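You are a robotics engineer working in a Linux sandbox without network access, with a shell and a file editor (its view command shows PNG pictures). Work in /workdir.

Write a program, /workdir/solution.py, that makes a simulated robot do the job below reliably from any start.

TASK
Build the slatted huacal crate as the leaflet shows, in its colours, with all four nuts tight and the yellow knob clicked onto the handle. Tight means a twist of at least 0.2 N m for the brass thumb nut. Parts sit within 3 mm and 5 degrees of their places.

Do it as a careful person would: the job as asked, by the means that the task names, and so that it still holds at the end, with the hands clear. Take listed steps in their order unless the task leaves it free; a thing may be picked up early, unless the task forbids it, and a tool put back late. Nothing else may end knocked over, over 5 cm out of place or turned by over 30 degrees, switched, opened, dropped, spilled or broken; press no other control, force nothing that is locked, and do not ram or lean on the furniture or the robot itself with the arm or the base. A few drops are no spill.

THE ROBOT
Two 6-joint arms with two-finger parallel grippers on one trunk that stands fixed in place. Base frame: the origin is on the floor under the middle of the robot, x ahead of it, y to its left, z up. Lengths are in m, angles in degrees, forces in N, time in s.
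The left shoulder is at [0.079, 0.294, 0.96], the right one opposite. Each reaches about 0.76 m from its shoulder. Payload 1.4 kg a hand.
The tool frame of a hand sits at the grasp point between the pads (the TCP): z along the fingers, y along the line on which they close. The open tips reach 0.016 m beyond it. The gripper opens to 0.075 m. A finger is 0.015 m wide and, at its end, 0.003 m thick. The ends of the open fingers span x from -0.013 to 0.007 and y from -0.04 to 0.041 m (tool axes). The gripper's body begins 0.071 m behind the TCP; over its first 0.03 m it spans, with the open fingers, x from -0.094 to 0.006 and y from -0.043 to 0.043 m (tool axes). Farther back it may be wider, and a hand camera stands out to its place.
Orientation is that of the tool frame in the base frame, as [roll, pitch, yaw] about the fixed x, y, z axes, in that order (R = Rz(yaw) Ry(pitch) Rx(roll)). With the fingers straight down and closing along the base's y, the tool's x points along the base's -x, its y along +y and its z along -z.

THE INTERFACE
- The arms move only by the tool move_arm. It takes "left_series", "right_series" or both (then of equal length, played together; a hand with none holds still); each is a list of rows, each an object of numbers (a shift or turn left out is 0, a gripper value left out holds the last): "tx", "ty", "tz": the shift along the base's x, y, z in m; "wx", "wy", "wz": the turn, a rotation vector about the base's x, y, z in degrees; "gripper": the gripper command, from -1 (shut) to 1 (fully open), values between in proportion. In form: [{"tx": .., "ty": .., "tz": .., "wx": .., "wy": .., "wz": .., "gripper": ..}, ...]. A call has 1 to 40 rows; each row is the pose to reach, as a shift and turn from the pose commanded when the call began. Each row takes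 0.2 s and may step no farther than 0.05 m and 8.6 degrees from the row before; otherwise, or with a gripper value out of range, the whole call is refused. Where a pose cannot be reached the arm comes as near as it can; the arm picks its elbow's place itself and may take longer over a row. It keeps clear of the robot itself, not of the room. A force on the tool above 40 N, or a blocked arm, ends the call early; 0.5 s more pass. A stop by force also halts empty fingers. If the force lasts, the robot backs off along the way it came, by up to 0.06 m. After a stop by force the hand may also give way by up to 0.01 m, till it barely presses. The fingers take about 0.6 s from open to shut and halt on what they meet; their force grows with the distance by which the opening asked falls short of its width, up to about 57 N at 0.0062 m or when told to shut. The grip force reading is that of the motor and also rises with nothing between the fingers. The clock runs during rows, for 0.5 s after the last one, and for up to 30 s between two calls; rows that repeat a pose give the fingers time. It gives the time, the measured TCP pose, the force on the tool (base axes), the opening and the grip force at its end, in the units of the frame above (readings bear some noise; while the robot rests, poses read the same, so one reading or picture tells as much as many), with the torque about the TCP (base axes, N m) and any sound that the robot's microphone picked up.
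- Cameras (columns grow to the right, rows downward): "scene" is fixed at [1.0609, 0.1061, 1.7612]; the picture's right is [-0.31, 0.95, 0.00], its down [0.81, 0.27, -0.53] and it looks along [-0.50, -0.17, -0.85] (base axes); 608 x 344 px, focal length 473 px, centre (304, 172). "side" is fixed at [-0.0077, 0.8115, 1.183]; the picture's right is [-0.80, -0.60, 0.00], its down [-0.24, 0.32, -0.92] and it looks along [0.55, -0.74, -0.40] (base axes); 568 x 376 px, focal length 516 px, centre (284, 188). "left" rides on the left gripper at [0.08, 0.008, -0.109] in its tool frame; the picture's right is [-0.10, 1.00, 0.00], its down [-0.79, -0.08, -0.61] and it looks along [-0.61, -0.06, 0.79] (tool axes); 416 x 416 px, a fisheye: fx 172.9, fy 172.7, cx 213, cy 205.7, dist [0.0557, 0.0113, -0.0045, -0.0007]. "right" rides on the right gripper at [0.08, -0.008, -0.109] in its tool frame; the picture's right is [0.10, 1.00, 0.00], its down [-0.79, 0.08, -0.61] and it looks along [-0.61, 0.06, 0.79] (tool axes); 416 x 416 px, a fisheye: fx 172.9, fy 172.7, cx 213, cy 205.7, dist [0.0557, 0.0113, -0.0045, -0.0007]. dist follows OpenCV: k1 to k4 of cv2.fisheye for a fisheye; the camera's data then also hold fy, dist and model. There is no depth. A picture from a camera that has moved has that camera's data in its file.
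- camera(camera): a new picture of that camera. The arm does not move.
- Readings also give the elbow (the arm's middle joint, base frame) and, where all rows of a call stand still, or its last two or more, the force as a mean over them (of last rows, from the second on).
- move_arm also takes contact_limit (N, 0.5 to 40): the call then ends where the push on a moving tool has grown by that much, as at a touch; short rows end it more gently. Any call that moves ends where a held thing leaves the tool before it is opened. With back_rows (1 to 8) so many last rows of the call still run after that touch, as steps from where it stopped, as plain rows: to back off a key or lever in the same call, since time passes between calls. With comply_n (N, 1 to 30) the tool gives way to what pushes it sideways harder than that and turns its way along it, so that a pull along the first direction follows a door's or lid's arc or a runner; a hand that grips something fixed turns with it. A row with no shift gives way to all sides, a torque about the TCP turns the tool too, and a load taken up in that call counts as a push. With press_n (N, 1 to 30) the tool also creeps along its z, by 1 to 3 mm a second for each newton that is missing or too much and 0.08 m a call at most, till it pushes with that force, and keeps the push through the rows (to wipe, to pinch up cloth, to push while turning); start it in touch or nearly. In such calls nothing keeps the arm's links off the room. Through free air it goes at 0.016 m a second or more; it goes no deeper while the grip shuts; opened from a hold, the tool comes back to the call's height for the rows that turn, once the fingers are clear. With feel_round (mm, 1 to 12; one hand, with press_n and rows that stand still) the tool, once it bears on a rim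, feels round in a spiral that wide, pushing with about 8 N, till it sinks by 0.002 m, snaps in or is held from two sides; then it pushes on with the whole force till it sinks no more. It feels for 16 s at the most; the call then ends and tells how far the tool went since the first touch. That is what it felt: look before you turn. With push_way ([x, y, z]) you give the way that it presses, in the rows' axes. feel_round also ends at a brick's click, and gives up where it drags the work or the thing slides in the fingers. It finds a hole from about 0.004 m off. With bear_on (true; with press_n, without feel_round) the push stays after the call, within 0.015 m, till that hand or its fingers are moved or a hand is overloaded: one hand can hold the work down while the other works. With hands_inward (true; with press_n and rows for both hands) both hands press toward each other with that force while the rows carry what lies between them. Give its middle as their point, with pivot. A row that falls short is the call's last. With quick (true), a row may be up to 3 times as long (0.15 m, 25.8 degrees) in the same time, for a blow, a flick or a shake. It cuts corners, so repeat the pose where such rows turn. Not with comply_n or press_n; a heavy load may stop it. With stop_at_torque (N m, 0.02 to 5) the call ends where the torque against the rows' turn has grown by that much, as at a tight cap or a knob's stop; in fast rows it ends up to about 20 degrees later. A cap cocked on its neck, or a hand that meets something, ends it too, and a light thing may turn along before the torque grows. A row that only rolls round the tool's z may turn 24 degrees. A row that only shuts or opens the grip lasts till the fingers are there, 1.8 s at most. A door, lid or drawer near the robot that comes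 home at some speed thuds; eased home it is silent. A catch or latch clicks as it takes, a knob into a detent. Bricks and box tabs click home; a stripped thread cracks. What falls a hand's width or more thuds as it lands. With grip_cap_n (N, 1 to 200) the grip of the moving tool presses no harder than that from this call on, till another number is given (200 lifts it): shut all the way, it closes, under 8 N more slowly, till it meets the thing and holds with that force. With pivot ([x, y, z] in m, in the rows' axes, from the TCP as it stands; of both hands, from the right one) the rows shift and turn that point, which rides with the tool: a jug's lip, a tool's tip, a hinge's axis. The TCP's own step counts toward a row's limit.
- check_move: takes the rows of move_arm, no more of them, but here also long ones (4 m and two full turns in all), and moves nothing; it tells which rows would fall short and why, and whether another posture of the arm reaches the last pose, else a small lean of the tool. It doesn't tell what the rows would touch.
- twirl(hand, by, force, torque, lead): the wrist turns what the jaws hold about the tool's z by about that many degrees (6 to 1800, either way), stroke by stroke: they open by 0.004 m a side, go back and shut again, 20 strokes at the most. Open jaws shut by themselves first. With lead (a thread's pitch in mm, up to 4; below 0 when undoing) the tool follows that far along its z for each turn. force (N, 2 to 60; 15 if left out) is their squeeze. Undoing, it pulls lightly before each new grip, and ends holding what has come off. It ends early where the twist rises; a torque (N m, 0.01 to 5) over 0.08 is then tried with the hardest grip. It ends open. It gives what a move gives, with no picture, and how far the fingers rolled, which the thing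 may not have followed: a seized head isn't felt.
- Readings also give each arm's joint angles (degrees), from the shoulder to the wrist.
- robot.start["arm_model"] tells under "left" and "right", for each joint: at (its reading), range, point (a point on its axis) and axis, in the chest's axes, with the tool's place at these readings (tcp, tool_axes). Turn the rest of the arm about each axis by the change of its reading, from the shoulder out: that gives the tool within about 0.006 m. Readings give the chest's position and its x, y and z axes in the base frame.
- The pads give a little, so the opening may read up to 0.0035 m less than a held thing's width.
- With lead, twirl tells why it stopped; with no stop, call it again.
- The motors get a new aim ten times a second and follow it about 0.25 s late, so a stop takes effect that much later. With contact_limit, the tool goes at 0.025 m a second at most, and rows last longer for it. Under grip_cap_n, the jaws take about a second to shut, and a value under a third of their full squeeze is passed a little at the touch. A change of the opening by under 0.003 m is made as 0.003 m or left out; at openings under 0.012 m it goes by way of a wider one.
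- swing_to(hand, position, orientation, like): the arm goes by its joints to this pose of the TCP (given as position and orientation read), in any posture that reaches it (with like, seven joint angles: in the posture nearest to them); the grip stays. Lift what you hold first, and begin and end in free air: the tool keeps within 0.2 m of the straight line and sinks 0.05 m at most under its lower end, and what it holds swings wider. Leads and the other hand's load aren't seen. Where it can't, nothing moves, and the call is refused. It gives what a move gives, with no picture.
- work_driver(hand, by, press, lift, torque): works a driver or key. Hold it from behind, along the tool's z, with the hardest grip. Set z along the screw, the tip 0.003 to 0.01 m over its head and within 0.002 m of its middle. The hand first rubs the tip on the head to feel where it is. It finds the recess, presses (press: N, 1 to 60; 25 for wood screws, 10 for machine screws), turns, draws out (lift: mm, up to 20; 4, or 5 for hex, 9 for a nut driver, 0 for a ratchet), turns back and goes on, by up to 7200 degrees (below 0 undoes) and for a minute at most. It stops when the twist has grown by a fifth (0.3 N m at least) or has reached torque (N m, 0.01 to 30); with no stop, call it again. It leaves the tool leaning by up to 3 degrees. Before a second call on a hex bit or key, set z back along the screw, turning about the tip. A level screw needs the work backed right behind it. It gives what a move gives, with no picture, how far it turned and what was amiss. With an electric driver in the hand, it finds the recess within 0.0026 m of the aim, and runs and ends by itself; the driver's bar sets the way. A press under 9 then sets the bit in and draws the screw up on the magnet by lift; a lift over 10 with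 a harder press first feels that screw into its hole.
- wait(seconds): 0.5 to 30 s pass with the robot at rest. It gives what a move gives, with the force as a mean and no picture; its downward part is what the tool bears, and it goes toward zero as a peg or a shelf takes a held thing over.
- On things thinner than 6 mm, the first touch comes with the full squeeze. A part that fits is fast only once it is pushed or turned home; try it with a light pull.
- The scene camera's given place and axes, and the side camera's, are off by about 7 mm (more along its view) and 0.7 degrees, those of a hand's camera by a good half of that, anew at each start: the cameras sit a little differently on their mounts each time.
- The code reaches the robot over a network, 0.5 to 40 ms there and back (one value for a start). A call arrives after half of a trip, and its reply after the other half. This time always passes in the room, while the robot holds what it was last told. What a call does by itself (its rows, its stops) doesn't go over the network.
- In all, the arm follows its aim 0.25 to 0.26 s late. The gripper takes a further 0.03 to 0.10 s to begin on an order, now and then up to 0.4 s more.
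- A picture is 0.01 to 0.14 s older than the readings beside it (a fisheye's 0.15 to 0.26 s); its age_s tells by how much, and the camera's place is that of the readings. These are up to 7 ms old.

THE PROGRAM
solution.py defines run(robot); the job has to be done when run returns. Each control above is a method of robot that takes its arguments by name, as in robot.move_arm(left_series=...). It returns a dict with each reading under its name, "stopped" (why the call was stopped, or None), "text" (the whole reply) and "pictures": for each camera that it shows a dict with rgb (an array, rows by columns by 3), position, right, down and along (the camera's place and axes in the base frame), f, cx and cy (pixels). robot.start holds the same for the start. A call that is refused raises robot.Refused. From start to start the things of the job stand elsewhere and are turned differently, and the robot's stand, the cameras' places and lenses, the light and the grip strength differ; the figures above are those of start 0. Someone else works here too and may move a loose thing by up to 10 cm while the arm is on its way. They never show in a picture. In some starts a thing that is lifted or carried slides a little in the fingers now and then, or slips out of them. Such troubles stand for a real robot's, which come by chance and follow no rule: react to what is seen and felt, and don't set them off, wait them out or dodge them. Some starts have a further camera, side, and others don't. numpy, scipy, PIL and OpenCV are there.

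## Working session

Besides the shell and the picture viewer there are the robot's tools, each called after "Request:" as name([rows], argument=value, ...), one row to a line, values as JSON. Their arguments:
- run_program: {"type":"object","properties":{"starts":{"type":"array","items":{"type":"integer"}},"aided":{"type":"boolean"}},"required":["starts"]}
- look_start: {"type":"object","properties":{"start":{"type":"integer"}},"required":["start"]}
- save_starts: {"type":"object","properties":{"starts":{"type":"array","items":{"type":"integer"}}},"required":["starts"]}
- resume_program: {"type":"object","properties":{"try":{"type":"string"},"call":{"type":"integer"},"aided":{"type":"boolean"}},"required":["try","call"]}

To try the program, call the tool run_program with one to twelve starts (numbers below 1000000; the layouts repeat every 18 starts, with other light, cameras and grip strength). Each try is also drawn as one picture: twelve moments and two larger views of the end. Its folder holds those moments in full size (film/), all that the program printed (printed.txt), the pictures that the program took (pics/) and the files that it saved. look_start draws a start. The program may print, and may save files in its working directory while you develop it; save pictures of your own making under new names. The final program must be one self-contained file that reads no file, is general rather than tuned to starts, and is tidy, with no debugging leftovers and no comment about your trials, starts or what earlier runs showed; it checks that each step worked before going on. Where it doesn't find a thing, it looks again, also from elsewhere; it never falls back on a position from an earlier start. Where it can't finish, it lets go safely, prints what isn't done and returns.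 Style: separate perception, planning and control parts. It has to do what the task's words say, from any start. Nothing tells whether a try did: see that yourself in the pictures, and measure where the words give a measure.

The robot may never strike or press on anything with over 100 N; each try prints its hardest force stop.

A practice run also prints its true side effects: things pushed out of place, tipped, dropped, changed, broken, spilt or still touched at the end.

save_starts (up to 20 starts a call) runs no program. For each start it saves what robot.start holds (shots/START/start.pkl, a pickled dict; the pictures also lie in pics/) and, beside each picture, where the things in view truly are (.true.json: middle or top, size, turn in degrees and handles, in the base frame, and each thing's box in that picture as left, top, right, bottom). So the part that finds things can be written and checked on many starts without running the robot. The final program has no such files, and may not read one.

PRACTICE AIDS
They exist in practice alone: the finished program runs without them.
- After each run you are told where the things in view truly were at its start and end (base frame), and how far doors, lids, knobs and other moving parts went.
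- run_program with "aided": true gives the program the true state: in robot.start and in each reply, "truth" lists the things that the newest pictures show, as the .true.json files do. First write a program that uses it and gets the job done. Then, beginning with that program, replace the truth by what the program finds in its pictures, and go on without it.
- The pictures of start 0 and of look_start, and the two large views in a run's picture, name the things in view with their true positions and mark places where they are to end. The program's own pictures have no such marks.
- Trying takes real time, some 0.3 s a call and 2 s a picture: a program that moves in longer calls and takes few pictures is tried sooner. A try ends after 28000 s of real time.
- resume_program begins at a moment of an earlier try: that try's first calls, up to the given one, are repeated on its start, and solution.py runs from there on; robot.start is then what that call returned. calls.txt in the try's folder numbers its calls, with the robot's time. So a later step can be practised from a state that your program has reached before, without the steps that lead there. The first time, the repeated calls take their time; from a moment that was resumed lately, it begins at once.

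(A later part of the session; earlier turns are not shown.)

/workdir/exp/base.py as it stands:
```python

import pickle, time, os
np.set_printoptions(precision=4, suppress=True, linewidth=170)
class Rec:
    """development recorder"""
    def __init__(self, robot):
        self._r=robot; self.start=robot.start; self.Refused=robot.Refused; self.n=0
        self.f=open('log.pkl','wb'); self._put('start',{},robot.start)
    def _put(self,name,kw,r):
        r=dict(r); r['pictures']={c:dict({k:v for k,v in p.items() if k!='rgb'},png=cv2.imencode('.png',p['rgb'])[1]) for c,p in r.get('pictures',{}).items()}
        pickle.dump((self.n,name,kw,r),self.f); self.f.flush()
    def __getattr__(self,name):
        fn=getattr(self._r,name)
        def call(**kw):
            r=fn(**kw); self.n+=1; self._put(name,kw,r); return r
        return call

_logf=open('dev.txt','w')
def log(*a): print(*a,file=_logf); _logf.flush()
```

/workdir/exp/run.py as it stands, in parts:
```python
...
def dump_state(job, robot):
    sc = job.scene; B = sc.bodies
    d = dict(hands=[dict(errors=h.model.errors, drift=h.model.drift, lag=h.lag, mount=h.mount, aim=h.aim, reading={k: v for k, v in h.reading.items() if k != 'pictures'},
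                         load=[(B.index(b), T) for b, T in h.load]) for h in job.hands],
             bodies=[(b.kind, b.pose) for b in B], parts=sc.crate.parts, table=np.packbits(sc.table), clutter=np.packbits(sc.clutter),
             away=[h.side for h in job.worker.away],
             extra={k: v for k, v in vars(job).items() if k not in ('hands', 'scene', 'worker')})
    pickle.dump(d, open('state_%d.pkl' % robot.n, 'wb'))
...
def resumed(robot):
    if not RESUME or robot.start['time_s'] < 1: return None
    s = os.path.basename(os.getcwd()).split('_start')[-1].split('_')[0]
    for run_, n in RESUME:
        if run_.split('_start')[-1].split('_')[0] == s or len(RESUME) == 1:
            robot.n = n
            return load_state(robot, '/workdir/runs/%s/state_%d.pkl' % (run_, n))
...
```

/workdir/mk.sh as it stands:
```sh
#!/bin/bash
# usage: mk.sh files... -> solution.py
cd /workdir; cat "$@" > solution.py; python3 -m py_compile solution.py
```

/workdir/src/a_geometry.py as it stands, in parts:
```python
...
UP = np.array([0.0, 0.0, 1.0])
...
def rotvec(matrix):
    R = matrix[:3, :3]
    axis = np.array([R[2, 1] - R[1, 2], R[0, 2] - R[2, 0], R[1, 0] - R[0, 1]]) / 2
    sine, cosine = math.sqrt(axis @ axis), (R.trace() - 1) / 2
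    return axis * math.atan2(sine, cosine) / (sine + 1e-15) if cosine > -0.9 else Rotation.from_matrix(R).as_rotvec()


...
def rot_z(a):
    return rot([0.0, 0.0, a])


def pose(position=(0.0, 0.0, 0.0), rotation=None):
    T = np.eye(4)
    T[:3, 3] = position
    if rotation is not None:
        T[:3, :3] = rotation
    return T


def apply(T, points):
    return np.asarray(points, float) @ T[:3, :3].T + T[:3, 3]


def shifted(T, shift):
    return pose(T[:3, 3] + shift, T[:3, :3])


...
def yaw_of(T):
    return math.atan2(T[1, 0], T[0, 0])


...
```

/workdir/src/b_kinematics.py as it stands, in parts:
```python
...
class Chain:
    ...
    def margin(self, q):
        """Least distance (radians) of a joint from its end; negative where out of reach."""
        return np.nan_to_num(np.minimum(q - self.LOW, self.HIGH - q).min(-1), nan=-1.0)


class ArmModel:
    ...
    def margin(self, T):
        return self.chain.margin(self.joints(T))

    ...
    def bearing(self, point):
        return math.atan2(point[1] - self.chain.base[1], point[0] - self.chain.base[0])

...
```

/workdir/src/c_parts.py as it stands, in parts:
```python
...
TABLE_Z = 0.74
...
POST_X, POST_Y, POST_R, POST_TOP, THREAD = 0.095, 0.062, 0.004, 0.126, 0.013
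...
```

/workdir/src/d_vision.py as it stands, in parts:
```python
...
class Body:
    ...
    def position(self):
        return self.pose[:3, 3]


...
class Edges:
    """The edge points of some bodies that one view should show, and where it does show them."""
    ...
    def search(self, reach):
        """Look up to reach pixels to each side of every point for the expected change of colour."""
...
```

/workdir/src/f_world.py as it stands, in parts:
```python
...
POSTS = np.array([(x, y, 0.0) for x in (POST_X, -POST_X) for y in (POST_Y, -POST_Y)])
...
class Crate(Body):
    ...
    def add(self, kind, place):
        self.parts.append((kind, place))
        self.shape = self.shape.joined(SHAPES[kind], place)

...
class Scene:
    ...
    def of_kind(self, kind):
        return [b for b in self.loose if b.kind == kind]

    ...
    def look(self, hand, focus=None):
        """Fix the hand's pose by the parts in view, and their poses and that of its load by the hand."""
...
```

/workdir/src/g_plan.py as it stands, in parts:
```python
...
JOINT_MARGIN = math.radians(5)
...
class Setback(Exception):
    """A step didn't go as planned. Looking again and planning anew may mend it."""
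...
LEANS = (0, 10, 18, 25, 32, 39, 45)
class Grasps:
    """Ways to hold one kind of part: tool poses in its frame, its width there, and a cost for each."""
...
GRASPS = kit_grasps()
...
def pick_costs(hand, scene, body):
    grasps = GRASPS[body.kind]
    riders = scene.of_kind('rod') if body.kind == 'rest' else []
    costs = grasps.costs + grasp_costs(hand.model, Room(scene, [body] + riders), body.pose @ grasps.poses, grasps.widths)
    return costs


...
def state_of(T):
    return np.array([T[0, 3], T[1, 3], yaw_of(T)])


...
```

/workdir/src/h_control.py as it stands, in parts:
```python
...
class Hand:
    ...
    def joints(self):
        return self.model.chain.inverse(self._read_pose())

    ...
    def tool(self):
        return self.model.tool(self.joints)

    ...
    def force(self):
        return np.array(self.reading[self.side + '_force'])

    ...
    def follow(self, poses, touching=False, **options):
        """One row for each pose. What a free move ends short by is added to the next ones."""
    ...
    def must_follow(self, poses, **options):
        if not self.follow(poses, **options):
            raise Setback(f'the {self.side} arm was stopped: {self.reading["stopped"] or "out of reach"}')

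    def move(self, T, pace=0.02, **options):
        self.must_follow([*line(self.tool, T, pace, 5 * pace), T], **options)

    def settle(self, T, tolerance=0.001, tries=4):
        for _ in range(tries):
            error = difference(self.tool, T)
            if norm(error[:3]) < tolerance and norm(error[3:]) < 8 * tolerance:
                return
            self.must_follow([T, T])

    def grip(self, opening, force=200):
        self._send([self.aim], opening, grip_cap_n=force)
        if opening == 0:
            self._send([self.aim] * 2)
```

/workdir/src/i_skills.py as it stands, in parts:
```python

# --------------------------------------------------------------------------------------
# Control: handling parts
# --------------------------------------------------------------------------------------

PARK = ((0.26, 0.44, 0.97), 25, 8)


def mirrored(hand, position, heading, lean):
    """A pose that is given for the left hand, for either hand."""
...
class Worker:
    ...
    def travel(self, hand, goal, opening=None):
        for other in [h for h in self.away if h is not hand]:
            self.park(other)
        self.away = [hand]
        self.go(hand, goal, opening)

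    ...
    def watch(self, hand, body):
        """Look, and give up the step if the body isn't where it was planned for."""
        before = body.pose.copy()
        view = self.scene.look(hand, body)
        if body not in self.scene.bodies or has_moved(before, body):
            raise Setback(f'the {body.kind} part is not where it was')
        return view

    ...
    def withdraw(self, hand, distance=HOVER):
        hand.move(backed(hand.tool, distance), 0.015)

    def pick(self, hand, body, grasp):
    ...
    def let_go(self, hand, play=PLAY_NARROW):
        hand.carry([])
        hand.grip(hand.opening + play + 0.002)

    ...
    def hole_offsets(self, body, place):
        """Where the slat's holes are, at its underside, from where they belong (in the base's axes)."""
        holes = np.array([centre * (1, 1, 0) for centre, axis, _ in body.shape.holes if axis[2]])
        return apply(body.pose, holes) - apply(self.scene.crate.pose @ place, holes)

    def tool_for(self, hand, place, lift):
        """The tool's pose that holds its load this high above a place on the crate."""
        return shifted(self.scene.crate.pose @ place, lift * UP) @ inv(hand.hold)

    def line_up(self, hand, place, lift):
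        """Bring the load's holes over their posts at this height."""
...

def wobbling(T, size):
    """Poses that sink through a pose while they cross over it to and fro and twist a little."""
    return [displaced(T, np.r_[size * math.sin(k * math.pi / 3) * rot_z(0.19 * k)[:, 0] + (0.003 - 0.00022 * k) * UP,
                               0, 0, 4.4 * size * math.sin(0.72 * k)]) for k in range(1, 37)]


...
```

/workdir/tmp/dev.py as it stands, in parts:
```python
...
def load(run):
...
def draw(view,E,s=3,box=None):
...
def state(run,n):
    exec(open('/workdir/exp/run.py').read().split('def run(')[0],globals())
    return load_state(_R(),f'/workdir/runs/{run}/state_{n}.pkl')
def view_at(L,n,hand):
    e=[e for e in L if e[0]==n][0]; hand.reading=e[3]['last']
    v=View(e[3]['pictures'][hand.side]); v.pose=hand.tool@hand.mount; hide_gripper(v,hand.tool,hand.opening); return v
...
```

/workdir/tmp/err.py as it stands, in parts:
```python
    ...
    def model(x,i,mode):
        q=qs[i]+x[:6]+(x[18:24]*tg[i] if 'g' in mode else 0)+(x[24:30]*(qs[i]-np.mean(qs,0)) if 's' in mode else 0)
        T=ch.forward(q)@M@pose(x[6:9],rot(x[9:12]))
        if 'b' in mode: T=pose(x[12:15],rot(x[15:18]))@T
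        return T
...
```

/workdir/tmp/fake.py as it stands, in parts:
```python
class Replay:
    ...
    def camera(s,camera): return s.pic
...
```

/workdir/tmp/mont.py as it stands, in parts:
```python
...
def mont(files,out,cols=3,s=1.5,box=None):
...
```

```bash
cd /workdir; python3 - <<'E'
p='src/g_plan.py'; s=open(p).read()
s=s.replace('''

# --------------------------------------------------------------------------------------
# Planning: places to put things down''','''

NUT_GRIP = Grasps.at(0, 0.004, 0, 18)
NUT_SEATS = [pose(post + UP * (POST_TOP - THREAD)) for post in POSTS]


def plan_stroke(model, crate, seat, grasp):
    """Places of a nut, 4 degrees apart, in the longest clockwise turn that the arm can make with this grasp."""
    middle = model.bearing(apply(crate.pose, seat[:3, 3])) - yaw_of(crate.pose)
    places = np.array([seat @ pose(rotation=rot_z(middle + a)) for a in np.radians(np.arange(120, -121, -4))])
    margins = [model.margin(pose(lift * UP) @ crate.pose @ places @ grasp) for lift in (0, THREAD + 0.012)]
    reached = np.minimum(*margins) > 0.8 * JOINT_MARGIN
    runs = [list(run) for good, run in itertools.groupby(range(len(places)), reached.__getitem__) if good]
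    return places[max(runs, key=len, default=[])]


# --------------------------------------------------------------------------------------
# Planning: places to put things down''')
open(p,'w').write(s)

p='src/i_skills.py'; s=open(p).read()
s=s.replace('''

def wobbling(''','''
    # ---- nuts ----

    def start_nut(self, hand, seat):
        """Set the held nut on a post and turn it till a light pull shows that the thread has taken it."""
        crate, body = self.scene.crate, hand.load[0][0]
        places = plan_stroke(hand.model, crate, seat, inv(hand.hold))
        first = places[min(4, len(places) // 4)]
        log('nut', hand.side, seat[:3, 3], len(places), 't', hand.reading['time_s'])  # dev
        self.travel(hand, self.tool_for(hand, first, THREAD + 0.018))
        for wobble in (0.003, 0.004, 0.002, 0.003, 0.005, 0.004):
            self.watch(hand, crate)
            self.line_up(hand, first, THREAD + 0.006)
            way = [*wobbling(self.tool_for(hand, first, THREAD + 0.002), wobble), *[self.tool_for(hand, first, THREAD - 0.007)] * 2]
            hand.must_follow(way, touching=True)
            log('    set', wobble * 1e3, (self.hole_offsets(body, first)[0] * 1e3).round(1), hand.force)  # dev
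            hand.must_follow([self.tool_for(hand, place, THREAD - 0.008) for place in places[5::2]], touching=True)
            pressed = hand.tool
            log('    turned', (self.hole_offsets(body, first)[0] * 1e3).round(1), hand.force, hand.torque)  # dev
            hand.move(shifted(pressed, 0.007 * UP), 0.002, touching=True)
            log('    pulled', (self.hole_offsets(body, first)[0] * 1e3).round(1), hand.force)  # dev
            if hand.tool[2, 3] < pressed[2, 3] + 0.002 and hand.force[2] < -1.5:
                hand.move(pressed, 0.004, touching=True)
                self.let_go(hand)
                self.scene.loose.remove(body)
                return
            hand.move(self.tool_for(hand, places[-1], THREAD + 0.01), 0.004)
            hand.must_follow([self.tool_for(hand, place, THREAD + 0.01) for place in places[:3:-2]])
        raise Setback('a nut would not take the thread')

    def run_down(self, hand, seat):
        crate, lift = self.scene.crate, 0.009
        for _ in range(30):
            places = plan_stroke(hand.model, crate, seat, NUT_GRIP)

            def at(place, more=0.0):
                return shifted(crate.pose @ place @ NUT_GRIP, (lift + more) * UP)

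            now = np.argmin([norm(rotvec(inv(hand.tool) @ at(place))) for place in places])
            hand.must_follow([at(place) for place in [*places[now::-5], places[0], places[0]]], quick=True)
            self.watch(hand, crate)
            hand.settle(at(places[0]), 0.0012, 2)
            hand.grip(0, 20)
            start = hand.tool
            free = hand.follow([at(place, -0.001) for place in places[::2]], touching=True, stop_at_torque=0.15)
            turned = (yaw_of(start) - yaw_of(hand.tool) + 0.3) % (2 * math.pi) - 0.3
            lift = max(0.0, lift - 0.00125 * turned / (2 * math.pi))
            log('    stroke', round(math.degrees(turned)), 'w', hand.opening, 'z', ((start[2, 3] - at(places[0], -lift)[2, 3]) * 1e3).round(1), ((hand.tool[2, 3] - start[2, 3]) * 1e3).round(1), hand.force, hand.torque, hand.reading['stopped'], (state_of(crate.pose) * (1e3, 1e3, 57.3)).round(1), hand.reading['time_s'])  # dev
            if not free or hand.opening < 0.02:
                return places, lift
            self.let_go(hand)


def wobbling(''')
open(p,'w').write(s)
E
cat > exp/e9.py <<'E'
def run(robot):
    global RESUME
    RESUME=[('011_start9',729),('011_start0',728)]
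    robot=Rec(robot); job=resumed(robot); sc=job.scene; W=job.worker; left,right=job.hands; crate=sc.crate
    h=left
    g=GRASPS['nut']; mine=np.flatnonzero(g.costs==.18)
    P=apply(crate.pose,POSTS)
    for sign in (1,-1):
        c,body,k=min(((pick_costs(h,sc,b)[k],b,k) for b in sc.of_kind('nut') for k in mine),key=lambda o:o[0])
        log('nut cost',c); W.pick(h,body,k)
        post=max(range(4),key=lambda i:sign*P[i,0]+P[i,1]); seat=NUT_SEATS[post]
        W.start_nut(h,seat); dump_state(job,robot); log('state',robot.n)
        places,lift=W.run_down(h,seat)
        def st(tag):
            r=h.reading; N=h.tool@inv(NUT_GRIP)
            log(tag,robot.n,'nut',((apply(inv(crate.pose),N[:3,3])-seat[:3,3])*1e3).round(1),'head %.1f'%math.degrees(yaw_of(N)),'q6 %.1f'%math.degrees(h.joints[5]),'F',r['left_force'],'T',r['left_torque'],'w %.1f'%(h.opening*1e3),r['stopped'],r['time_s'])
        st('end'); W.let_go(h)
        at=lambda p: shifted(crate.pose@p@NUT_GRIP,lift*UP)
        now=np.argmin([norm(rotvec(inv(h.tool)@at(p))) for p in places]); m=20
        h.must_follow([at(p) for p in places[now:m:-1 if now>m else 1]]+[at(places[m])]*2); sc.look(h,crate); h.settle(at(places[m]),.001,2); dump_state(job,robot); log('state',robot.n)
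        h.grip(0,20 if sign>0 else 200); st('grip'); way=[at(p) for p in places[m:m+10]]
        for k,T in enumerate(way):
            h.follow([T]*3,touching=True); st('more')
            if k%3==0: sc.look(h,crate); log('   ',state_of(crate.pose)*(1e3,1e3,57.3))
        W.let_go(h); W.withdraw(h,.03); crate.add('nut',seat); sc.look(h,crate)
    dump_state(job,robot); log('state',robot.n); robot.camera(camera='scene')
E
./mk.sh src/[a-j]_*.py exp/base.py exp/run.py exp/e9.py
```

```text
(no output)
```

Request:
resume_program(try="011_start9", call=729, aided=true)

```text
start 9: the program crashed; ended at 1131 s after 121 calls; force stops 0; side effects: hu nut1 is still touched; picture: runs/017_start9/film.png
truly, at the start (base frame, m): huacal floor middle [0.537, -0.002, 0.803], turned 43.0 degrees; short slat middle [0.549, -0.172, 0.747], turned -2.0 degrees; short slat middle [0.554, -0.23, 0.747], turned -2.0 degrees; red slat middle [0.584, 0.317, 0.747], turned 4.0 degrees; red slat middle [0.529, 0.166, 0.747], turned -3.0 degrees; short slat middle [0.557, -0.28, 0.747], turned -3.0 degrees; short slat middle [0.537, -0.329, 0.747], turned 5.0 degrees; white slat middle [0.515, 0.218, 0.747], turned 0.0 degrees; white slat middle [0.545, 0.419, 0.747], turned 5.0 degrees; short slat middle [0.659, -0.413, 0.747], turned -176.0 degrees; short slat middle [0.478, -0.403, 0.747], turned -15.0 degrees; green slat middle [0.572, 0.52, 0.747], turned 162.0 degrees; green slat middle [0.537, 0.265, 0.747], turned 2.0 degrees; blue handle end middle [0.413, -0.257, 0.773], turned -105.0 degrees; blue handle end middle [0.346, -0.216, 0.773], turned 98.0 degrees; wooden handle rod middle [0.356, 0.092, 0.758], turned -172.0 degrees
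truly, at the end (base frame, m): huacal floor middle [0.367, -0.011, 0.803], turned 87.0 degrees; short slat middle [0.362, -0.106, 0.791], turned -3.0 degrees; short slat middle [0.373, 0.083, 0.791], turned -3.0 degrees; red slat middle [0.43, -0.014, 0.777], turned -93.0 degrees; red slat middle [0.306, -0.009, 0.777], turned -93.0 degrees; short slat middle [0.362, -0.106, 0.763], turned -3.0 degrees; short slat middle [0.363, -0.107, 0.819], turned -3.0 degrees; white slat middle [0.305, -0.008, 0.805], turned -93.0 degrees; white slat middle [0.43, -0.015, 0.805], turned -93.0 degrees; short slat middle [0.372, 0.084, 0.819], turned 177.0 degrees; short slat middle [0.372, 0.084, 0.763], turned -3.0 degrees; green slat middle [0.429, -0.015, 0.833], turned 87.0 degrees; green slat middle [0.306, -0.009, 0.833], turned -93.0 degrees; blue handle end middle [0.363, -0.106, 0.873], turned -3.0 degrees; blue handle end middle [0.373, 0.083, 0.873], turned 177.0 degrees; wooden handle rod middle [0.297, -0.312, 0.758], turned 0.0 degrees
Traceback (most recent call last):
  File "solution.py", line 2085, in run
    W.start_nut(h,seat); dump_state(job,robot); log('state',robot.n)
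    ~~~~~~~~~~~^^^^^^^^
  File "solution.py", line 1836, in start_nut
    raise Setback('a nut would not take the thread')
<run_path>.Setback: a nut would not take the thread
```

```bash
cd /workdir; grep -v "look\|load\|over" runs/017_start9/dev.txt | cut -c1-190 | tail -100
```

```text
nut cost 0.18
pick left nut [0.4   0.299 0.74 ] grasp 0.0 18.0 True t 803.2
    at [ 0.3 -0.1  0.2]
    width 0.0257 0.026
nut left [ 0.095 -0.062  0.113] 56 t 942.7
    set 3.0 [ 2.3 -2.2 15.3] [ 1.4 -1.3  4. ]
    turned [-4.6 -3.3 15.1] [-2.9  0.8  0.7] [-0.01  0.    0.01]
    pulled [-4.2 -4.9 22.2] [-1.   0.3 -0.4]
    set 4.0 [ 2.3 -0.6 15.3] [ 1.  -1.2  3.7]
    turned [-5.9 -3.4 15.1] [-2.8  0.9  3.5] [-0.04  0.    0.03]
    pulled [-6.2 -3.8 22.1] [ 0.3  0.8 -0.4]
    set 2.0 [-0.2 -1.  15.1] [ 0.4 -0.1  5.1]
    turned [-5.7 -6.5 15.3] [ 1.8 -1.7  5.6] [0.01 0.02 0.  ]
    pulled [-7.4 -7.4 20.7] [-0.6  0.8 -1.5]
    set 3.0 [ 2.  -1.1 14.9] [-0.6  0.2  1.6]
    turned [-4.6 -2.3 14.5] [-3.9  1.8  0.6] [-0.04  0.    0.06]
    pulled [-5.4 -2.7 20.1] [-0.1 -0.2 -0.6]
    set 5.0 [ 1.6 -1.2 15.1] [0.  0.3 2.9]
    turned [0.3 0.4 9.2] [-2.5  1.3 -1. ] [-0.09 -0.05  0.07]
    pulled [-1.5  1.3 11.4] [-3.   1.8 -4.8]
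    set 4.0 [ 2.7 -3.1 15.3] [0.1 0.  2.1]
    turned [-1.1 -6.1 15.1] [-2.4  0.3  3.2] [-0.01  0.    0.  ]
    pulled [-0.6 -7.7 21.6] [-0.1  0.5  0.1]
```

```bash
cd /workdir; cat > tmp/n1.py <<'E'
exec(open('/workdir/tmp/dev.py').read())
job=state('011_start9',729); crate=job.scene.crate; h=job.hands[0]
for x in (0.37,0.40):
  crate.pose=pose((x,0,TABLE_Z),rot_z(math.pi/2))
  for seat in NUT_SEATS:
    print(apply(crate.pose,seat[:3,3]),[4*len(plan_stroke(h.model,crate,seat,Grasps.at(0,.002,0,l))) for l in LEANS])
for s in range(18):
    pass
print([(b.kind,b.position[:2].round(2)) for b in job.scene.loose], job.station)
job=state('011_start0',728);print([(b.kind,b.position[:2].round(2)) for b in job.scene.loose], job.station)
E
python3 tmp/n1.py
```

```text
[0.308 0.095 0.853] [244, 232, 220, 212, 204, 192, 180]
[0.432 0.095 0.853] [240, 232, 224, 216, 204, 196, 188]
[ 0.308 -0.095  0.853] [68, 228, 212, 196, 188, 180, 176]
[ 0.432 -0.095  0.853] [0, 0, 0, 92, 124, 132, 140]
[0.338 0.095 0.853] [240, 232, 220, 212, 204, 196, 188]
[0.462 0.095 0.853] [236, 228, 224, 204, 196, 188, 180]
[ 0.338 -0.095  0.853] [44, 228, 188, 180, 180, 172, 172]
[ 0.462 -0.095  0.853] [0, 0, 0, 28, 96, 116, 124]
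[('rod', array([ 0.3 , -0.31])), ('rest', array([ 0.3 , -0.31])), ('nut', array([0.4, 0.3])), ('knob', array([ 0.36, -0.34])), ('nut', array([0.33, 0.42])), ('nut', array([0.37, 0.48])), ('nut', array([0.31, 0.3 ]))] [0.37  0.    1.571]
[('rod', array([ 0.42, -0.62])), ('nut', array([0.4, 0.3])), ('nut', array([0.4 , 0.19])), ('nut', array([0.44, 0.46])), ('rest', array([ 0.42, -0.62])), ('knob', array([ 0.35, -0.23])), ('nut', array([0.36, 0.33]))] [0.37  0.    1.571]
```

View /workdir/tmp/layouts.png

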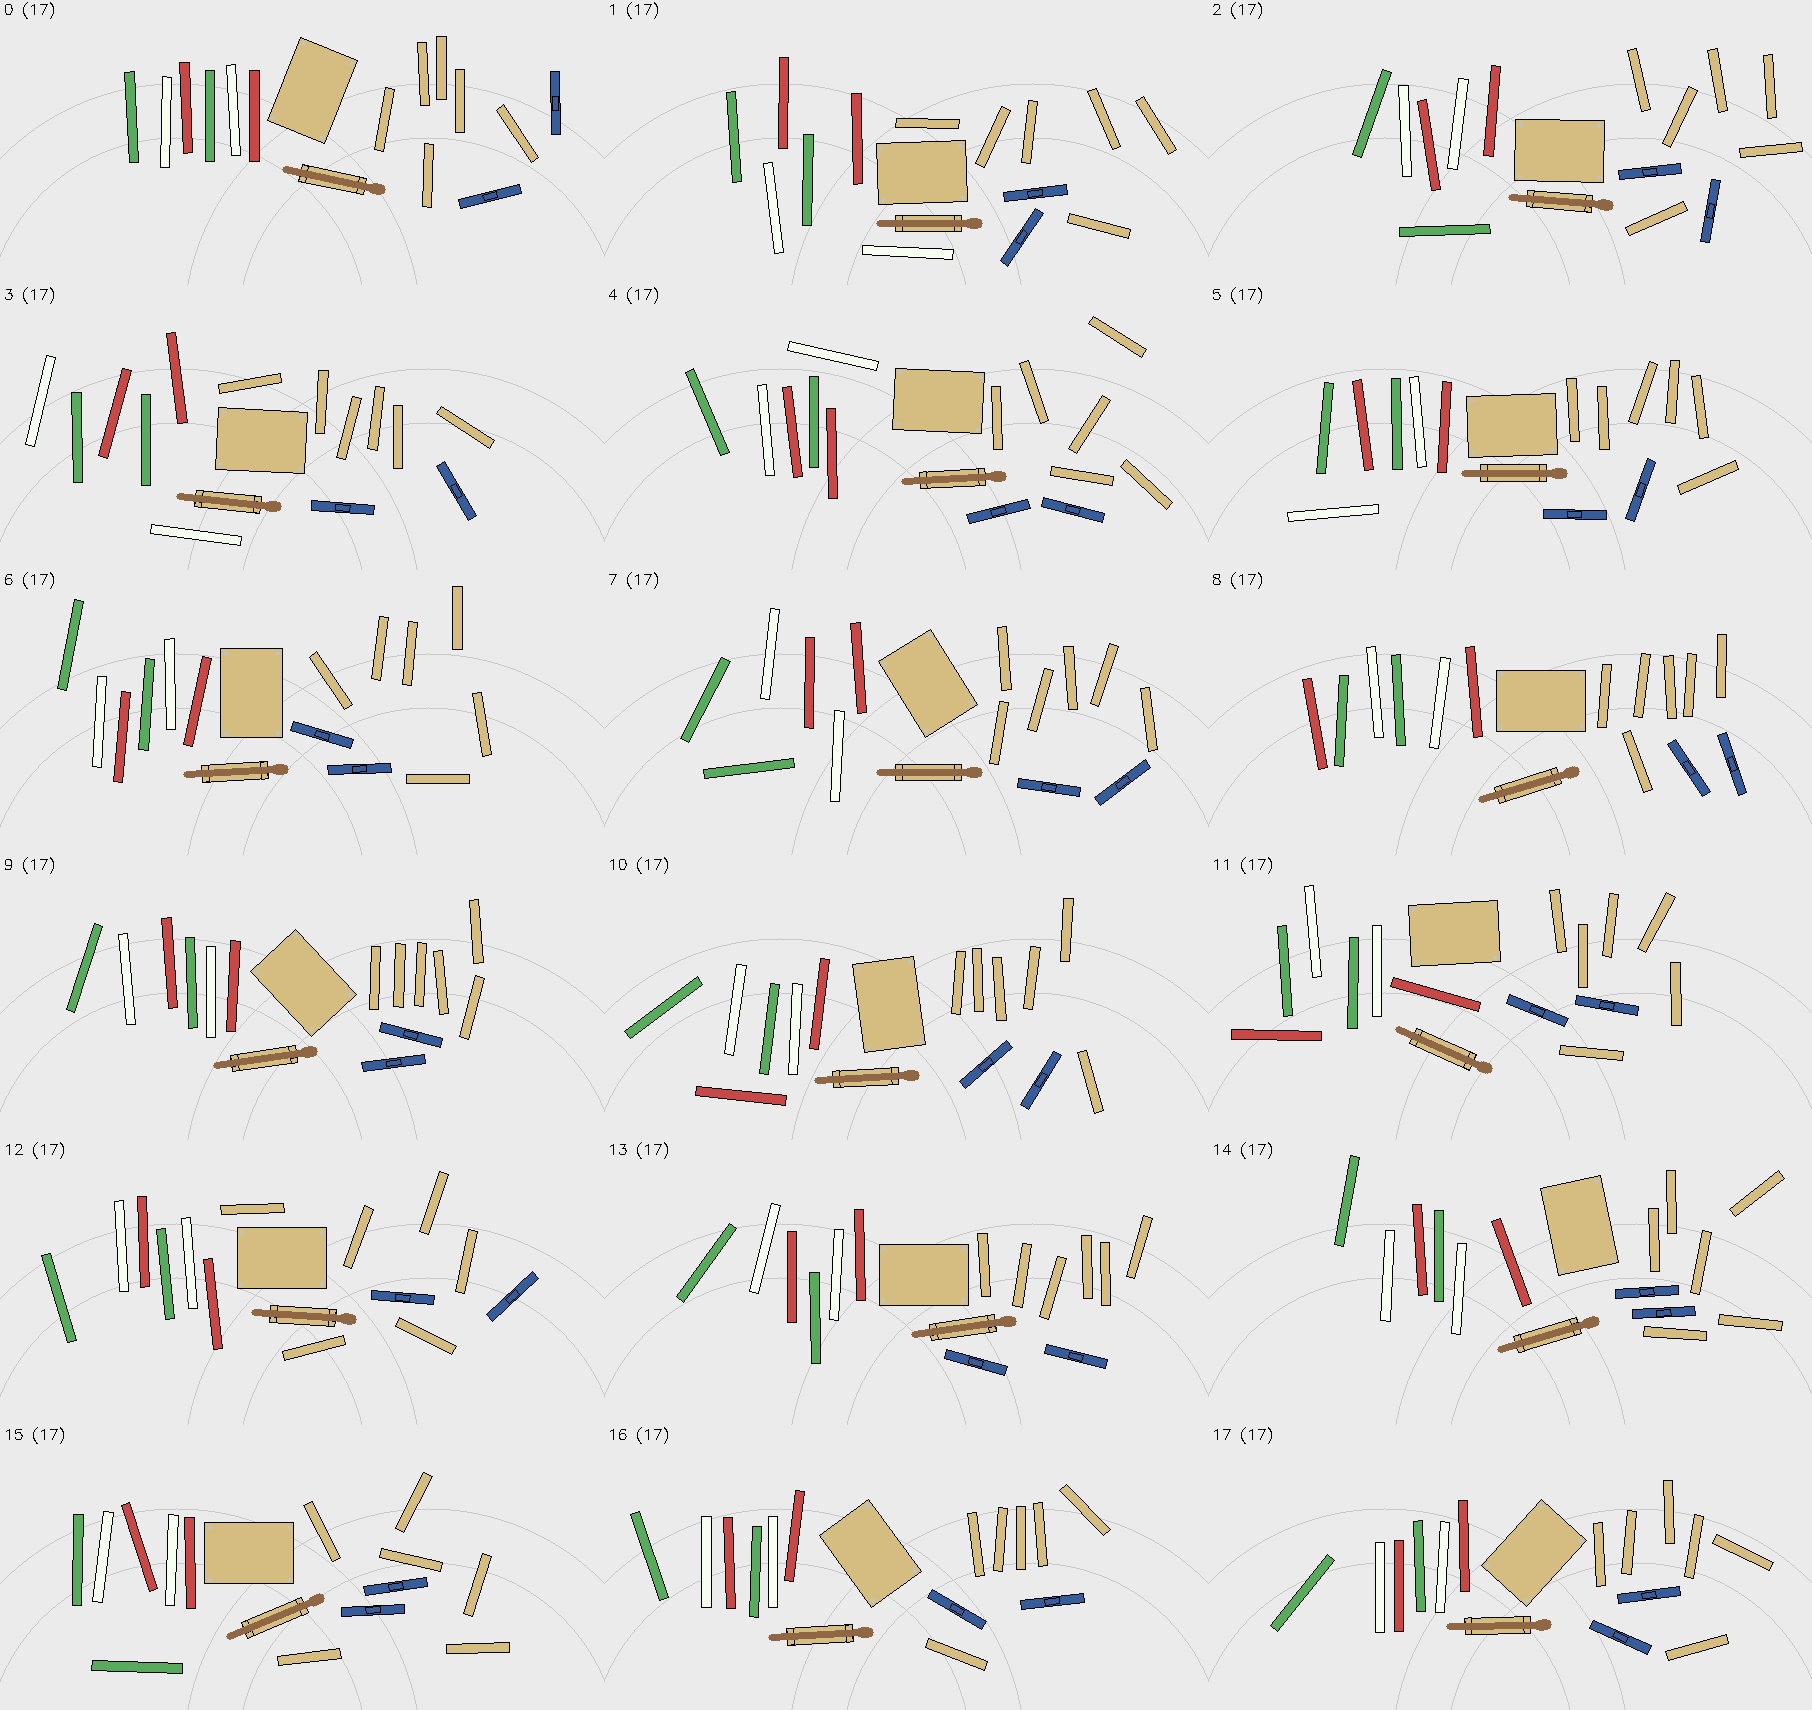

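```bash
cd /workdir; python3 - <<'E'
p='src/i_skills.py'; s=open(p).read()
a=s.index('    def start_nut('); b=s.index('    def run_down(')
s=s[:a]+'''    def peck(self, hand, T):
        """Lower the tool to a pose, from a little above, and tell how high it comes to rest."""
        above = shifted(T, 0.011 * UP)
        hand.must_follow([shifted(hand.tool, (above[2, 3] + 0.002 - hand.tool[2, 3]) * UP), above, above])
        hand.settle(above, 0.0006, 2)
        hand.move(T, 0.002, touching=True)
        return hand.tool[2, 3]

    def find_post(self, hand, place):
        """Try the nut here and there till it sinks onto the post; the first try is beside it, to feel the post's end."""
        for _ in range(3):
            self.watch(hand, self.scene.crate)
            self.line_up(hand, place, THREAD + 0.006)
            T, heights = self.tool_for(hand, place, THREAD - 0.006), []
            for offset in SEARCH:
                heights.append(self.peck(hand, shifted(T, offset)))
                log('    peck', (offset[:2] * 1e3).round(1), (self.hole_offsets(hand.load[0][0], place)[0] * 1e3).round(1), hand.force)  # dev
                if heights[-1] < heights[0] - 0.003:
                    return offset
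            hand.move(shifted(T, 0.016 * UP), 0.004)
        raise Setback('a nut would not go on its post')

    def start_nut(self, hand, seat):
        """Set the held nut on a post and give it a first turn."""
        body = hand.load[0][0]
        places = plan_stroke(hand.model, self.scene.crate, seat, inv(hand.hold))[3:]
        log('nut', hand.side, seat[:3, 3], len(places), 't', hand.reading['time_s'])  # dev
        self.travel(hand, self.tool_for(hand, places[0], THREAD + 0.018))
        offset = self.find_post(hand, places[0])
        hand.must_follow([shifted(self.tool_for(hand, place, THREAD - 0.008), offset) for place in places[::2]], touching=True)
        log('    turned', (self.hole_offsets(body, seat)[0] * 1e3).round(1), hand.force, hand.torque)  # dev
        pressed = hand.tool; hand.move(shifted(pressed, 0.007 * UP), 0.002, touching=True)  # dev
        log('    pulled', (self.hole_offsets(body, seat)[0] * 1e3).round(1), hand.force); hand.move(pressed, 0.004, touching=True)  # dev
        self.let_go(hand)
        self.scene.loose.remove(body)

'''+s[b:]
s=s.replace('''PARK = ((0.26, 0.44, 0.97), 25, 8)
''','''PARK = ((0.26, 0.44, 0.97), 25, 8)
SEARCH = [radius * rot_z(math.radians(angle))[:, 0] for radius, angles in
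          ((0.0045, (0,)), (0.0, (0, 0)), (0.0015, (0, 180, 120, 300, 240, 60)), (0.0028, range(30, 390, 45))) for angle in angles]
''')
open(p,'w').write(s)
E
./mk.sh src/[a-j]_*.py exp/base.py exp/run.py exp/e9.py
```

```text
(no output)
```

Request:
resume_program(try="011_start9", call=729, aided=true)

```text
start 9: the program ran to its end; ended at 1470 s after 359 calls; force stops 0; side effects: none; picture: runs/018_start9/film.png
truly, at the start (base frame, m): huacal floor middle [0.537, -0.002, 0.803], turned 43.0 degrees; short slat middle [0.549, -0.172, 0.747], turned -2.0 degrees; short slat middle [0.554, -0.23, 0.747], turned -2.0 degrees; red slat middle [0.584, 0.317, 0.747], turned 4.0 degrees; red slat middle [0.529, 0.166, 0.747], turned -3.0 degrees; short slat middle [0.557, -0.28, 0.747], turned -3.0 degrees; short slat middle [0.537, -0.329, 0.747], turned 5.0 degrees; white slat middle [0.515, 0.218, 0.747], turned 0.0 degrees; white slat middle [0.545, 0.419, 0.747], turned 5.0 degrees; short slat middle [0.659, -0.413, 0.747], turned -176.0 degrees; short slat middle [0.478, -0.403, 0.747], turned -15.0 degrees; green slat middle [0.572, 0.52, 0.747], turned 162.0 degrees; green slat middle [0.537, 0.265, 0.747], turned 2.0 degrees; blue handle end middle [0.413, -0.257, 0.773], turned -105.0 degrees; blue handle end middle [0.346, -0.216, 0.773], turned 98.0 degrees; wooden handle rod middle [0.356, 0.092, 0.758], turned -172.0 degrees
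truly, at the end (base frame, m): huacal floor middle [0.353, -0.022, 0.803], turned 73.0 degrees; short slat middle [0.327, -0.113, 0.791], turned -17.0 degrees; short slat middle [0.381, 0.068, 0.791], turned -16.0 degrees; red slat middle [0.413, -0.039, 0.777], turned -106.0 degrees; red slat middle [0.294, -0.005, 0.777], turned -107.0 degrees; short slat middle [0.326, -0.113, 0.763], turned -16.0 degrees; short slat middle [0.326, -0.114, 0.819], turned -17.0 degrees; white slat middle [0.294, -0.004, 0.805], turned -106.0 degrees; white slat middle [0.413, -0.04, 0.805], turned -107.0 degrees; short slat middle [0.38, 0.07, 0.819], turned 163.0 degrees; short slat middle [0.38, 0.069, 0.763], turned -17.0 degrees; green slat middle [0.412, -0.04, 0.833], turned 74.0 degrees; green slat middle [0.294, -0.005, 0.833], turned -107.0 degrees; blue handle end middle [0.327, -0.112, 0.873], turned -17.0 degrees; blue handle end middle [0.381, 0.069, 0.873], turned 163.0 degrees; wooden handle rod middle [0.297, -0.312, 0.758], turned 0.0 degrees
```

```bash
cd /workdir; grep -v "look\|load\|over" runs/018_start9/dev.txt | cut -c1-190 | tail -100
```

```text
nut cost 0.18
pick left nut [0.4   0.299 0.74 ] grasp 0.0 18.0 True t 803.2
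    at [-0.   0.2 -1.2]
    width 0.0257 0.026
nut left [ 0.095 -0.062  0.113] 53 t 941.7
    peck [4.5 0. ] [ 6.4 -0.4 15.8] [-0.3 -0.4  5.1]
    peck [0. 0.] [-0.8 -0.1 15.9] [-0.3  0.3  3.9]
    peck [0. 0.] [ 0.1 -0.2 15.7] [1.4 0.3 4.3]
    peck [1.5 0. ] [ 1.4 -0.  16. ] [ 1.2 -1.9  6.2]
    peck [-1.5  0. ] [-1.4  0.9 15.8] [ 1.7 -1.2  7.8]
    peck [-0.7  1.3] [ 0.1  0.9 15.7] [-0.1  0.   3.6]
    peck [ 0.8 -1.3] [ 0.3 -1.3 15.6] [ 0.8 -0.5  5.1]
    peck [-0.8 -1.3] [-0.8 -1.1 15.7] [ 1.2 -1.3  6.3]
    peck [0.8 1.3] [ 1.9  0.7 16. ] [ 1.2 -1.7  4.9]
    peck [2.4 1.4] [ 3.6  0.9 15.4] [-0.3  0.5  4.4]
    peck [0.7 2.7] [ 1.4  2.3 15.9] [ 1.8 -2.   4.7]
    peck [-1.4  2.4] [-1.   1.8 15.9] [ 2.3 -0.8  4.6]
    peck [-2.7  0.7] [-1.2  0.3 15.8] [ 1.5 -1.3  3.9]
    peck [-2.4 -1.4] [-2.8 -2.4 15.6] [ 0.5 -0.2  4.9]
    peck [-0.7 -2.7] [-2.1 -3.2 10.6] [ 0.7 -0.9  3.2]
    turned [-1.3 -0.5  9.3] [-2.3  2.3  0.1] [-0.04 -0.08  0.03]
    pulled [-1.2  0.3 11. ] [-1.4  1.6 -3.1]
state 813
    stroke 216 w 0.0261 z 8.8 -1.0 [ 1.5 -1.7  1.4] [0.02 0.07 0.04] None [370.5  -8.2  85.6] 1047.7
    stroke 215 w 0.0246 z 7.8 -0.9 [-4.   1.6  0.1] [-0.01 -0.16  0.01] None [370.3  -8.2  85.7] 1061.7
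    stroke 216 w 0.0246 z 7.1 -1.5 [-2.1  1.5 -0.6] [-0.01 -0.05  0.07] None [370.4  -8.   85.8] 1075.1
    stroke 216 w 0.0246 z 5.2 -0.5 [-2.6  2.   0.1] [ 0.07 -0.04  0.03] None [370.4  -7.9  85.7] 1090.2
    stroke 216 w 0.025 z 4.9 -0.2 [3.2 0.2 1.8] [-0.01 -0.04  0.  ] None [370.5  -8.3  85.7] 1104.1
    stroke 216 w 0.0257 z 4.8 -1.4 [-3.1  2.5 -1.3] [-0.07 -0.04  0.05] None [370.5  -8.4  85.7] 1118.7
    stroke 215 w 0.0261 z 2.9 -1.0 [-2.7  2.1  0.5] [-0.01 -0.04  0.01] None [370.   -8.4  85.6] 1132.5
    stroke 215 w 0.0246 z 3.4 -1.2 [-4.5  2.3 -0.3] [-0.13 -0.16  0.05] None [370.1  -8.3  85.8] 1146.4
    stroke 216 w 0.0246 z 3.3 -0.8 [1.1 0.2 0.6] [0.03 0.09 0.09] None [369.8  -8.6  85.9] 1159.6
    stroke 216 w 0.0257 z 2.5 -1.0 [ 1.6 -0.8  1.2] [-0.1   0.03  0.05] None [370.3  -8.5  85.7] 1175.7
    stroke 6 w 0.0246 z 0.7 -0.4 [-2.   1.3 -1.6] [-0.02 -0.09  0.02] stopped in row 4 (left hand): the torque grew by the amount asked; the commanded pose is now the measured one [369.9  -7
end 891 nut [-0.2 -0.5  0.3] head 72.2 q6 -105.2 F [-2.0, 1.3, -1.6] T [-0.02, -0.09, 0.02] w 24.6 stopped in row 4 (left hand): the torque grew by the amount asked; the commanded pose is no
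state 897
grip 899 nut [-0.4 -0.6  1.1] head -2.1 q6 -28.4 F [0.6, 0.5, -0.5] T [0.02, 0.02, 0.01] w 25.7 None 1194.3
more 900 nut [ 0.  -0.6  1.2] head -2.1 q6 -28.4 F [1.2, -0.2, -0.6] T [0.03, 0.01, -0.01] w 25.7 None 1195.4
    [372.28    -9.2416  85.7223]
more 902 nut [ 0.4 -0.   1.6] head -5.7 q6 -24.8 F [-0.7, -0.2, 1.1] T [0.0, -0.01, -0.05] w 25.7 None 1197.3
more 903 nut [0.6 0.5 1.8] head -9.7 q6 -20.9 F [0.9, -0.4, 0.4] T [0.02, 0.03, -0.03] w 25.0 None 1198.9
more 904 nut [0.3 0.1 1.6] head -14.1 q6 -16.6 F [-0.3, 0.2, -0.2] T [0.08, 0.02, 0.03] w 24.6 None 1200.0
    [372.5949  -8.9738  85.6839]
more 906 nut [-0.3  0.3  1.5] head -16.9 q6 -13.8 F [-1.0, -0.2, -0.1] T [0.05, 0.01, 0.1] w 24.6 None 1201.9
more 907 nut [-0.6  0.5  1.6] head -20.4 q6 -10.5 F [-0.1, -1.2, -0.5] T [-0.02, 0.06, 0.16] w 24.6 None 1203.1
more 908 nut [-0.1  0.3  1.5] head -23.9 q6 -6.9 F [1.1, -1.1, 0.1] T [-0.01, 0.0, 0.16] w 25.0 None 1204.2
    [371.8823  -9.2533  85.3972]
more 910 nut [0.1 0.3 1.1] head -28.3 q6 -2.6 F [-0.3, -1.5, 0.0] T [-0.01, 0.05, 0.2] w 25.4 None 1205.6
more 911 nut [0.2 0.3 1.2] head -32.3 q6 1.3 F [-0.8, -1.5, -0.4] T [-0.04, 0.05, 0.17] w 25.7 None 1207.3
more 912 nut [ 0.1 -0.   1.2] head -36.8 q6 5.7 F [-0.8, -0.6, 0.4] T [0.03, -0.05, 0.08] w 26.1 None 1208.4
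    [371.8159  -9.3011  85.4315]
nut cost 0.18
pick left nut [0.335 0.417 0.74 ] grasp 0.0 18.0 True t 1210.8
    at [-0.6 -0.1  0.8]
    width 0.0257 0.026
nut left [0.095 0.062 0.113] 53 t 1229.4
    peck [4.5 0. ] [ 6. -1. 14.] [-0.5 -0.2  5.1]
    peck [0. 0.] [-0.2 -0.9 14.2] [0.2 1.1 2.6]
    peck [0. 0.] [ 1.5 -0.9 14. ] [-0.5  0.1  4.2]
    peck [1.5 0. ] [ 1.7  0.2 14. ] [ 1.4 -1.1  5.5]
    peck [-1.5  0. ] [-1.2 -1.  13.8] [-0.5 -0.5  1.6]
    peck [-0.7  1.3] [ 0.1  0.7 14. ] [0.3 0.1 3.7]
    peck [ 0.8 -1.3] [ 1.8 -2.2 14. ] [0.7 0.  5.5]
    peck [-0.8 -1.3] [ 0.2 -3.1 14.2] [ 0.2 -0.6  3.9]
    peck [0.8 1.3] [ 2.5  1.1 14.1] [-0.2  0.4  2.4]
    peck [2.4 1.4] [ 3.8  0.8 13.8] [-0.3  1.   3.6]
    peck [0.7 2.7] [ 1.   3.5 13.9] [-0.2 -0.9  3.5]
    peck [-1.4  2.4] [-1.1  1.4 13.8] [-1.1  0.   3.7]
    peck [-2.7  0.7] [-3.1  0.8 13.9] [0.5 0.3 2.9]
    peck [-2.4 -1.4] [-1.9 -2.1  9.9] [ 0.7  0.8 -0.2]
    turned [-3.2 -1.2  7.8] [-1.7  1.6 -0.4] [-0.16 -0.12  0.03]
    pulled [-2.4 -1.9 10.9] [-1.   0.2 -5.3]
state 994
    stroke 215 w 0.0261 z 7.5 -0.6 [-0.1 -0.2 -0.3] [ 0.01 -0.01  0.04] None [370.9  -8.8  85.6] 1331.1
    stroke 216 w 0.0246 z 7.4 -1.0 [-0.8  1.1  0.5] [0.09 0.02 0.02] None [371.1  -9.   85.6] 1347.8
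    stroke 215 w 0.0246 z 7.2 -0.9 [-1.6  0.9  0.6] [-0.01 -0.09  0.04] None [371.   -8.6  85.7] 1361.9
    stroke 215 w 0.0246 z 6.5 -1.1 [-1.5  1.5 -0.6] [ 0.   -0.01  0.01] None [371.2  -8.7  85.7] 1375.3
    stroke 215 w 0.0246 z 6.0 -1.2 [ 1.1 -0.4  0.9] [0.08 0.03 0.06] None [370.9  -9.   85.6] 1388.8
    stroke 215 w 0.0246 z 5.3 -1.3 [-1.2  1.2 -0.3] [-0.09 -0.1   0.04] None [371.5  -8.3  85.7] 1401.8
    stroke 216 w 0.0246 z 4.4 -1.2 [-3.   2.5 -0.1] [-0.23 -0.13  0.05] None [371.2  -8.6  85.6] 1415.7
    stroke 215 w 0.0246 z 3.1 -1.1 [-3.1  1.5 -0.3] [-0.08 -0.09  0.06] None [371.3  -8.6  85.5] 1430.2
    stroke 177 w 0.0246 z 2.7 -0.9 [ 0.7 -0.9  0.8] [-0.02  0.   -0.02] stopped in row 4 (left hand): the torque grew by the amount asked; the commanded pose is now the measured one [371.2  
end 1062 nut [-3.2 -0.   1.8] head -108.0 q6 68.6 F [0.7, -0.9, 0.8] T [-0.02, 0.0, -0.02] w 24.6 stopped in row 4 (left hand): the torque grew by the amount asked; the commanded pose is now
state 1068
grip 1070 nut [0.3 0.2 0.6] head -10.5 q6 -29.8 F [0.0, -0.4, -0.6] T [-0.01, 0.06, -0.05] w 25.0 None 1454.9
more 1071 nut [0.3 0.2 0.7] head -10.6 q6 -29.7 F [0.7, -0.1, -1.5] T [0.01, 0.0, -0.05] w 25.0 None 1456.0
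    [371.0385  -9.8994  85.7382]
more 1073 nut [ 0.1 -0.5  0.8] head -14.7 q6 -25.7 F [0.8, -0.2, 0.0] T [0.0, 0.01, -0.11] w 24.2 None 1457.4
more 1074 nut [-0.1 -0.8  0.7] head -17.2 q6 -23.1 F [1.2, -0.8, -1.4] T [-0.01, 0.02, 0.04] w 23.8 None 1458.5
more 1075 nut [-0.1 -0.9  0.7] head -20.5 q6 -19.8 F [1.6, 0.5, -0.4] T [-0.16, 0.01, 0.13] w 23.8 None 1459.7
    [370.9073  -9.9428  85.6996]
more 1077 nut [-0.4 -0.9  0.7] head -24.1 q6 -16.2 F [0.2, -1.3, -1.5] T [-0.12, 0.03, 0.24] w 23.8 None 1461.0
more 1078 nut [-0.4 -2.   0.9] head -27.8 q6 -12.4 F [1.4, -1.0, -0.3] T [-0.15, 0.07, 0.24] w 23.8 None 1462.2
more 1079 nut [-0.  -2.3  0.9] head -31.7 q6 -8.4 F [1.6, -0.1, -1.6] T [-0.14, 0.12, 0.29] w 23.8 None 1463.3
    [370.1449 -11.2629  83.8065]
more 1081 nut [-0.2 -0.9  1.1] head -35.8 q6 -4.2 F [1.9, -0.4, -1.3] T [-0.19, 0.15, 0.24] w 23.8 None 1464.6
more 1082 nut [ 0.2 -1.   1.2] head -39.8 q6 -0.2 F [1.3, 0.3, -1.3] T [-0.19, 0.08, 0.28] w 23.8 None 1465.8
more 1083 nut [-0.2 -1.3  1.3] head -43.9 q6 3.9 F [1.3, -0.2, -1.4] T [-0.14, 0.13, 0.25] w 24.2 None 1466.9
    [371.5393 -11.5217  83.1701]
state 1087
```

```bash
cd /workdir; cat > tmp/n2.py <<'E'
exec(open('/workdir/tmp/dev.py').read())
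L=load('018_start9'); ims=[]
for st in (813,994):
    job=state('018_start9',st); h=job.hands[0]; crate=job.scene.crate
    n=max(e[0] for e in L if e[1]=='camera' and e[0]<st); v=view_at(L,n,h); print(n)
    E=Edges(v,[crate]); E.search(1.5)
    ims.append(draw(v,E,4,(110,40,330,230)))
mont(ims,'/workdir/tmp/a.png',2,1)
E
python3 tmp/n2.py; grep "look\|load\|over" runs/018_start9/dev.txt | head -14
```

```text
748
935
    look 732 [-2.9 -2.   2.2] 0.41 flo25/37 *nut35/55
    look 734 [ 1.1 -0.5  1.4] 0.17 flo7/11 *nut34/55
    look 742 [ 0.2  2.4 -1.6] 0.5 *flo367/682
      load 14/14 14/14 [-0.9  0.1  0. ] [ 0.  0. -0.]
    over [-2.6 -1.7 17.7]
    look 746 [ 0.3  0.5 -0.6] 0.23 *flo349/671
      load 14/14 14/14 [-0.1  0.   0. ] [-0. -0. -0.]
    over [-1.5 -0.5  5.6]
    look 748 [ 0.   0.1 -0.1] 0.02 *flo342/660
      load 12/14 12/14 [0. 0. 0.] [ 0.  0. -0.]
    over [-0.2  0.6 -0.3]
    look 815 [-0.2  0.1  0. ] 0.19 *flo314/607
    look 824 [-0.   0.1 -0.1] 0.1 *flo329/626
    look 831 [ 0.  -0.2  0.1] 0.06 *flo321/619
```

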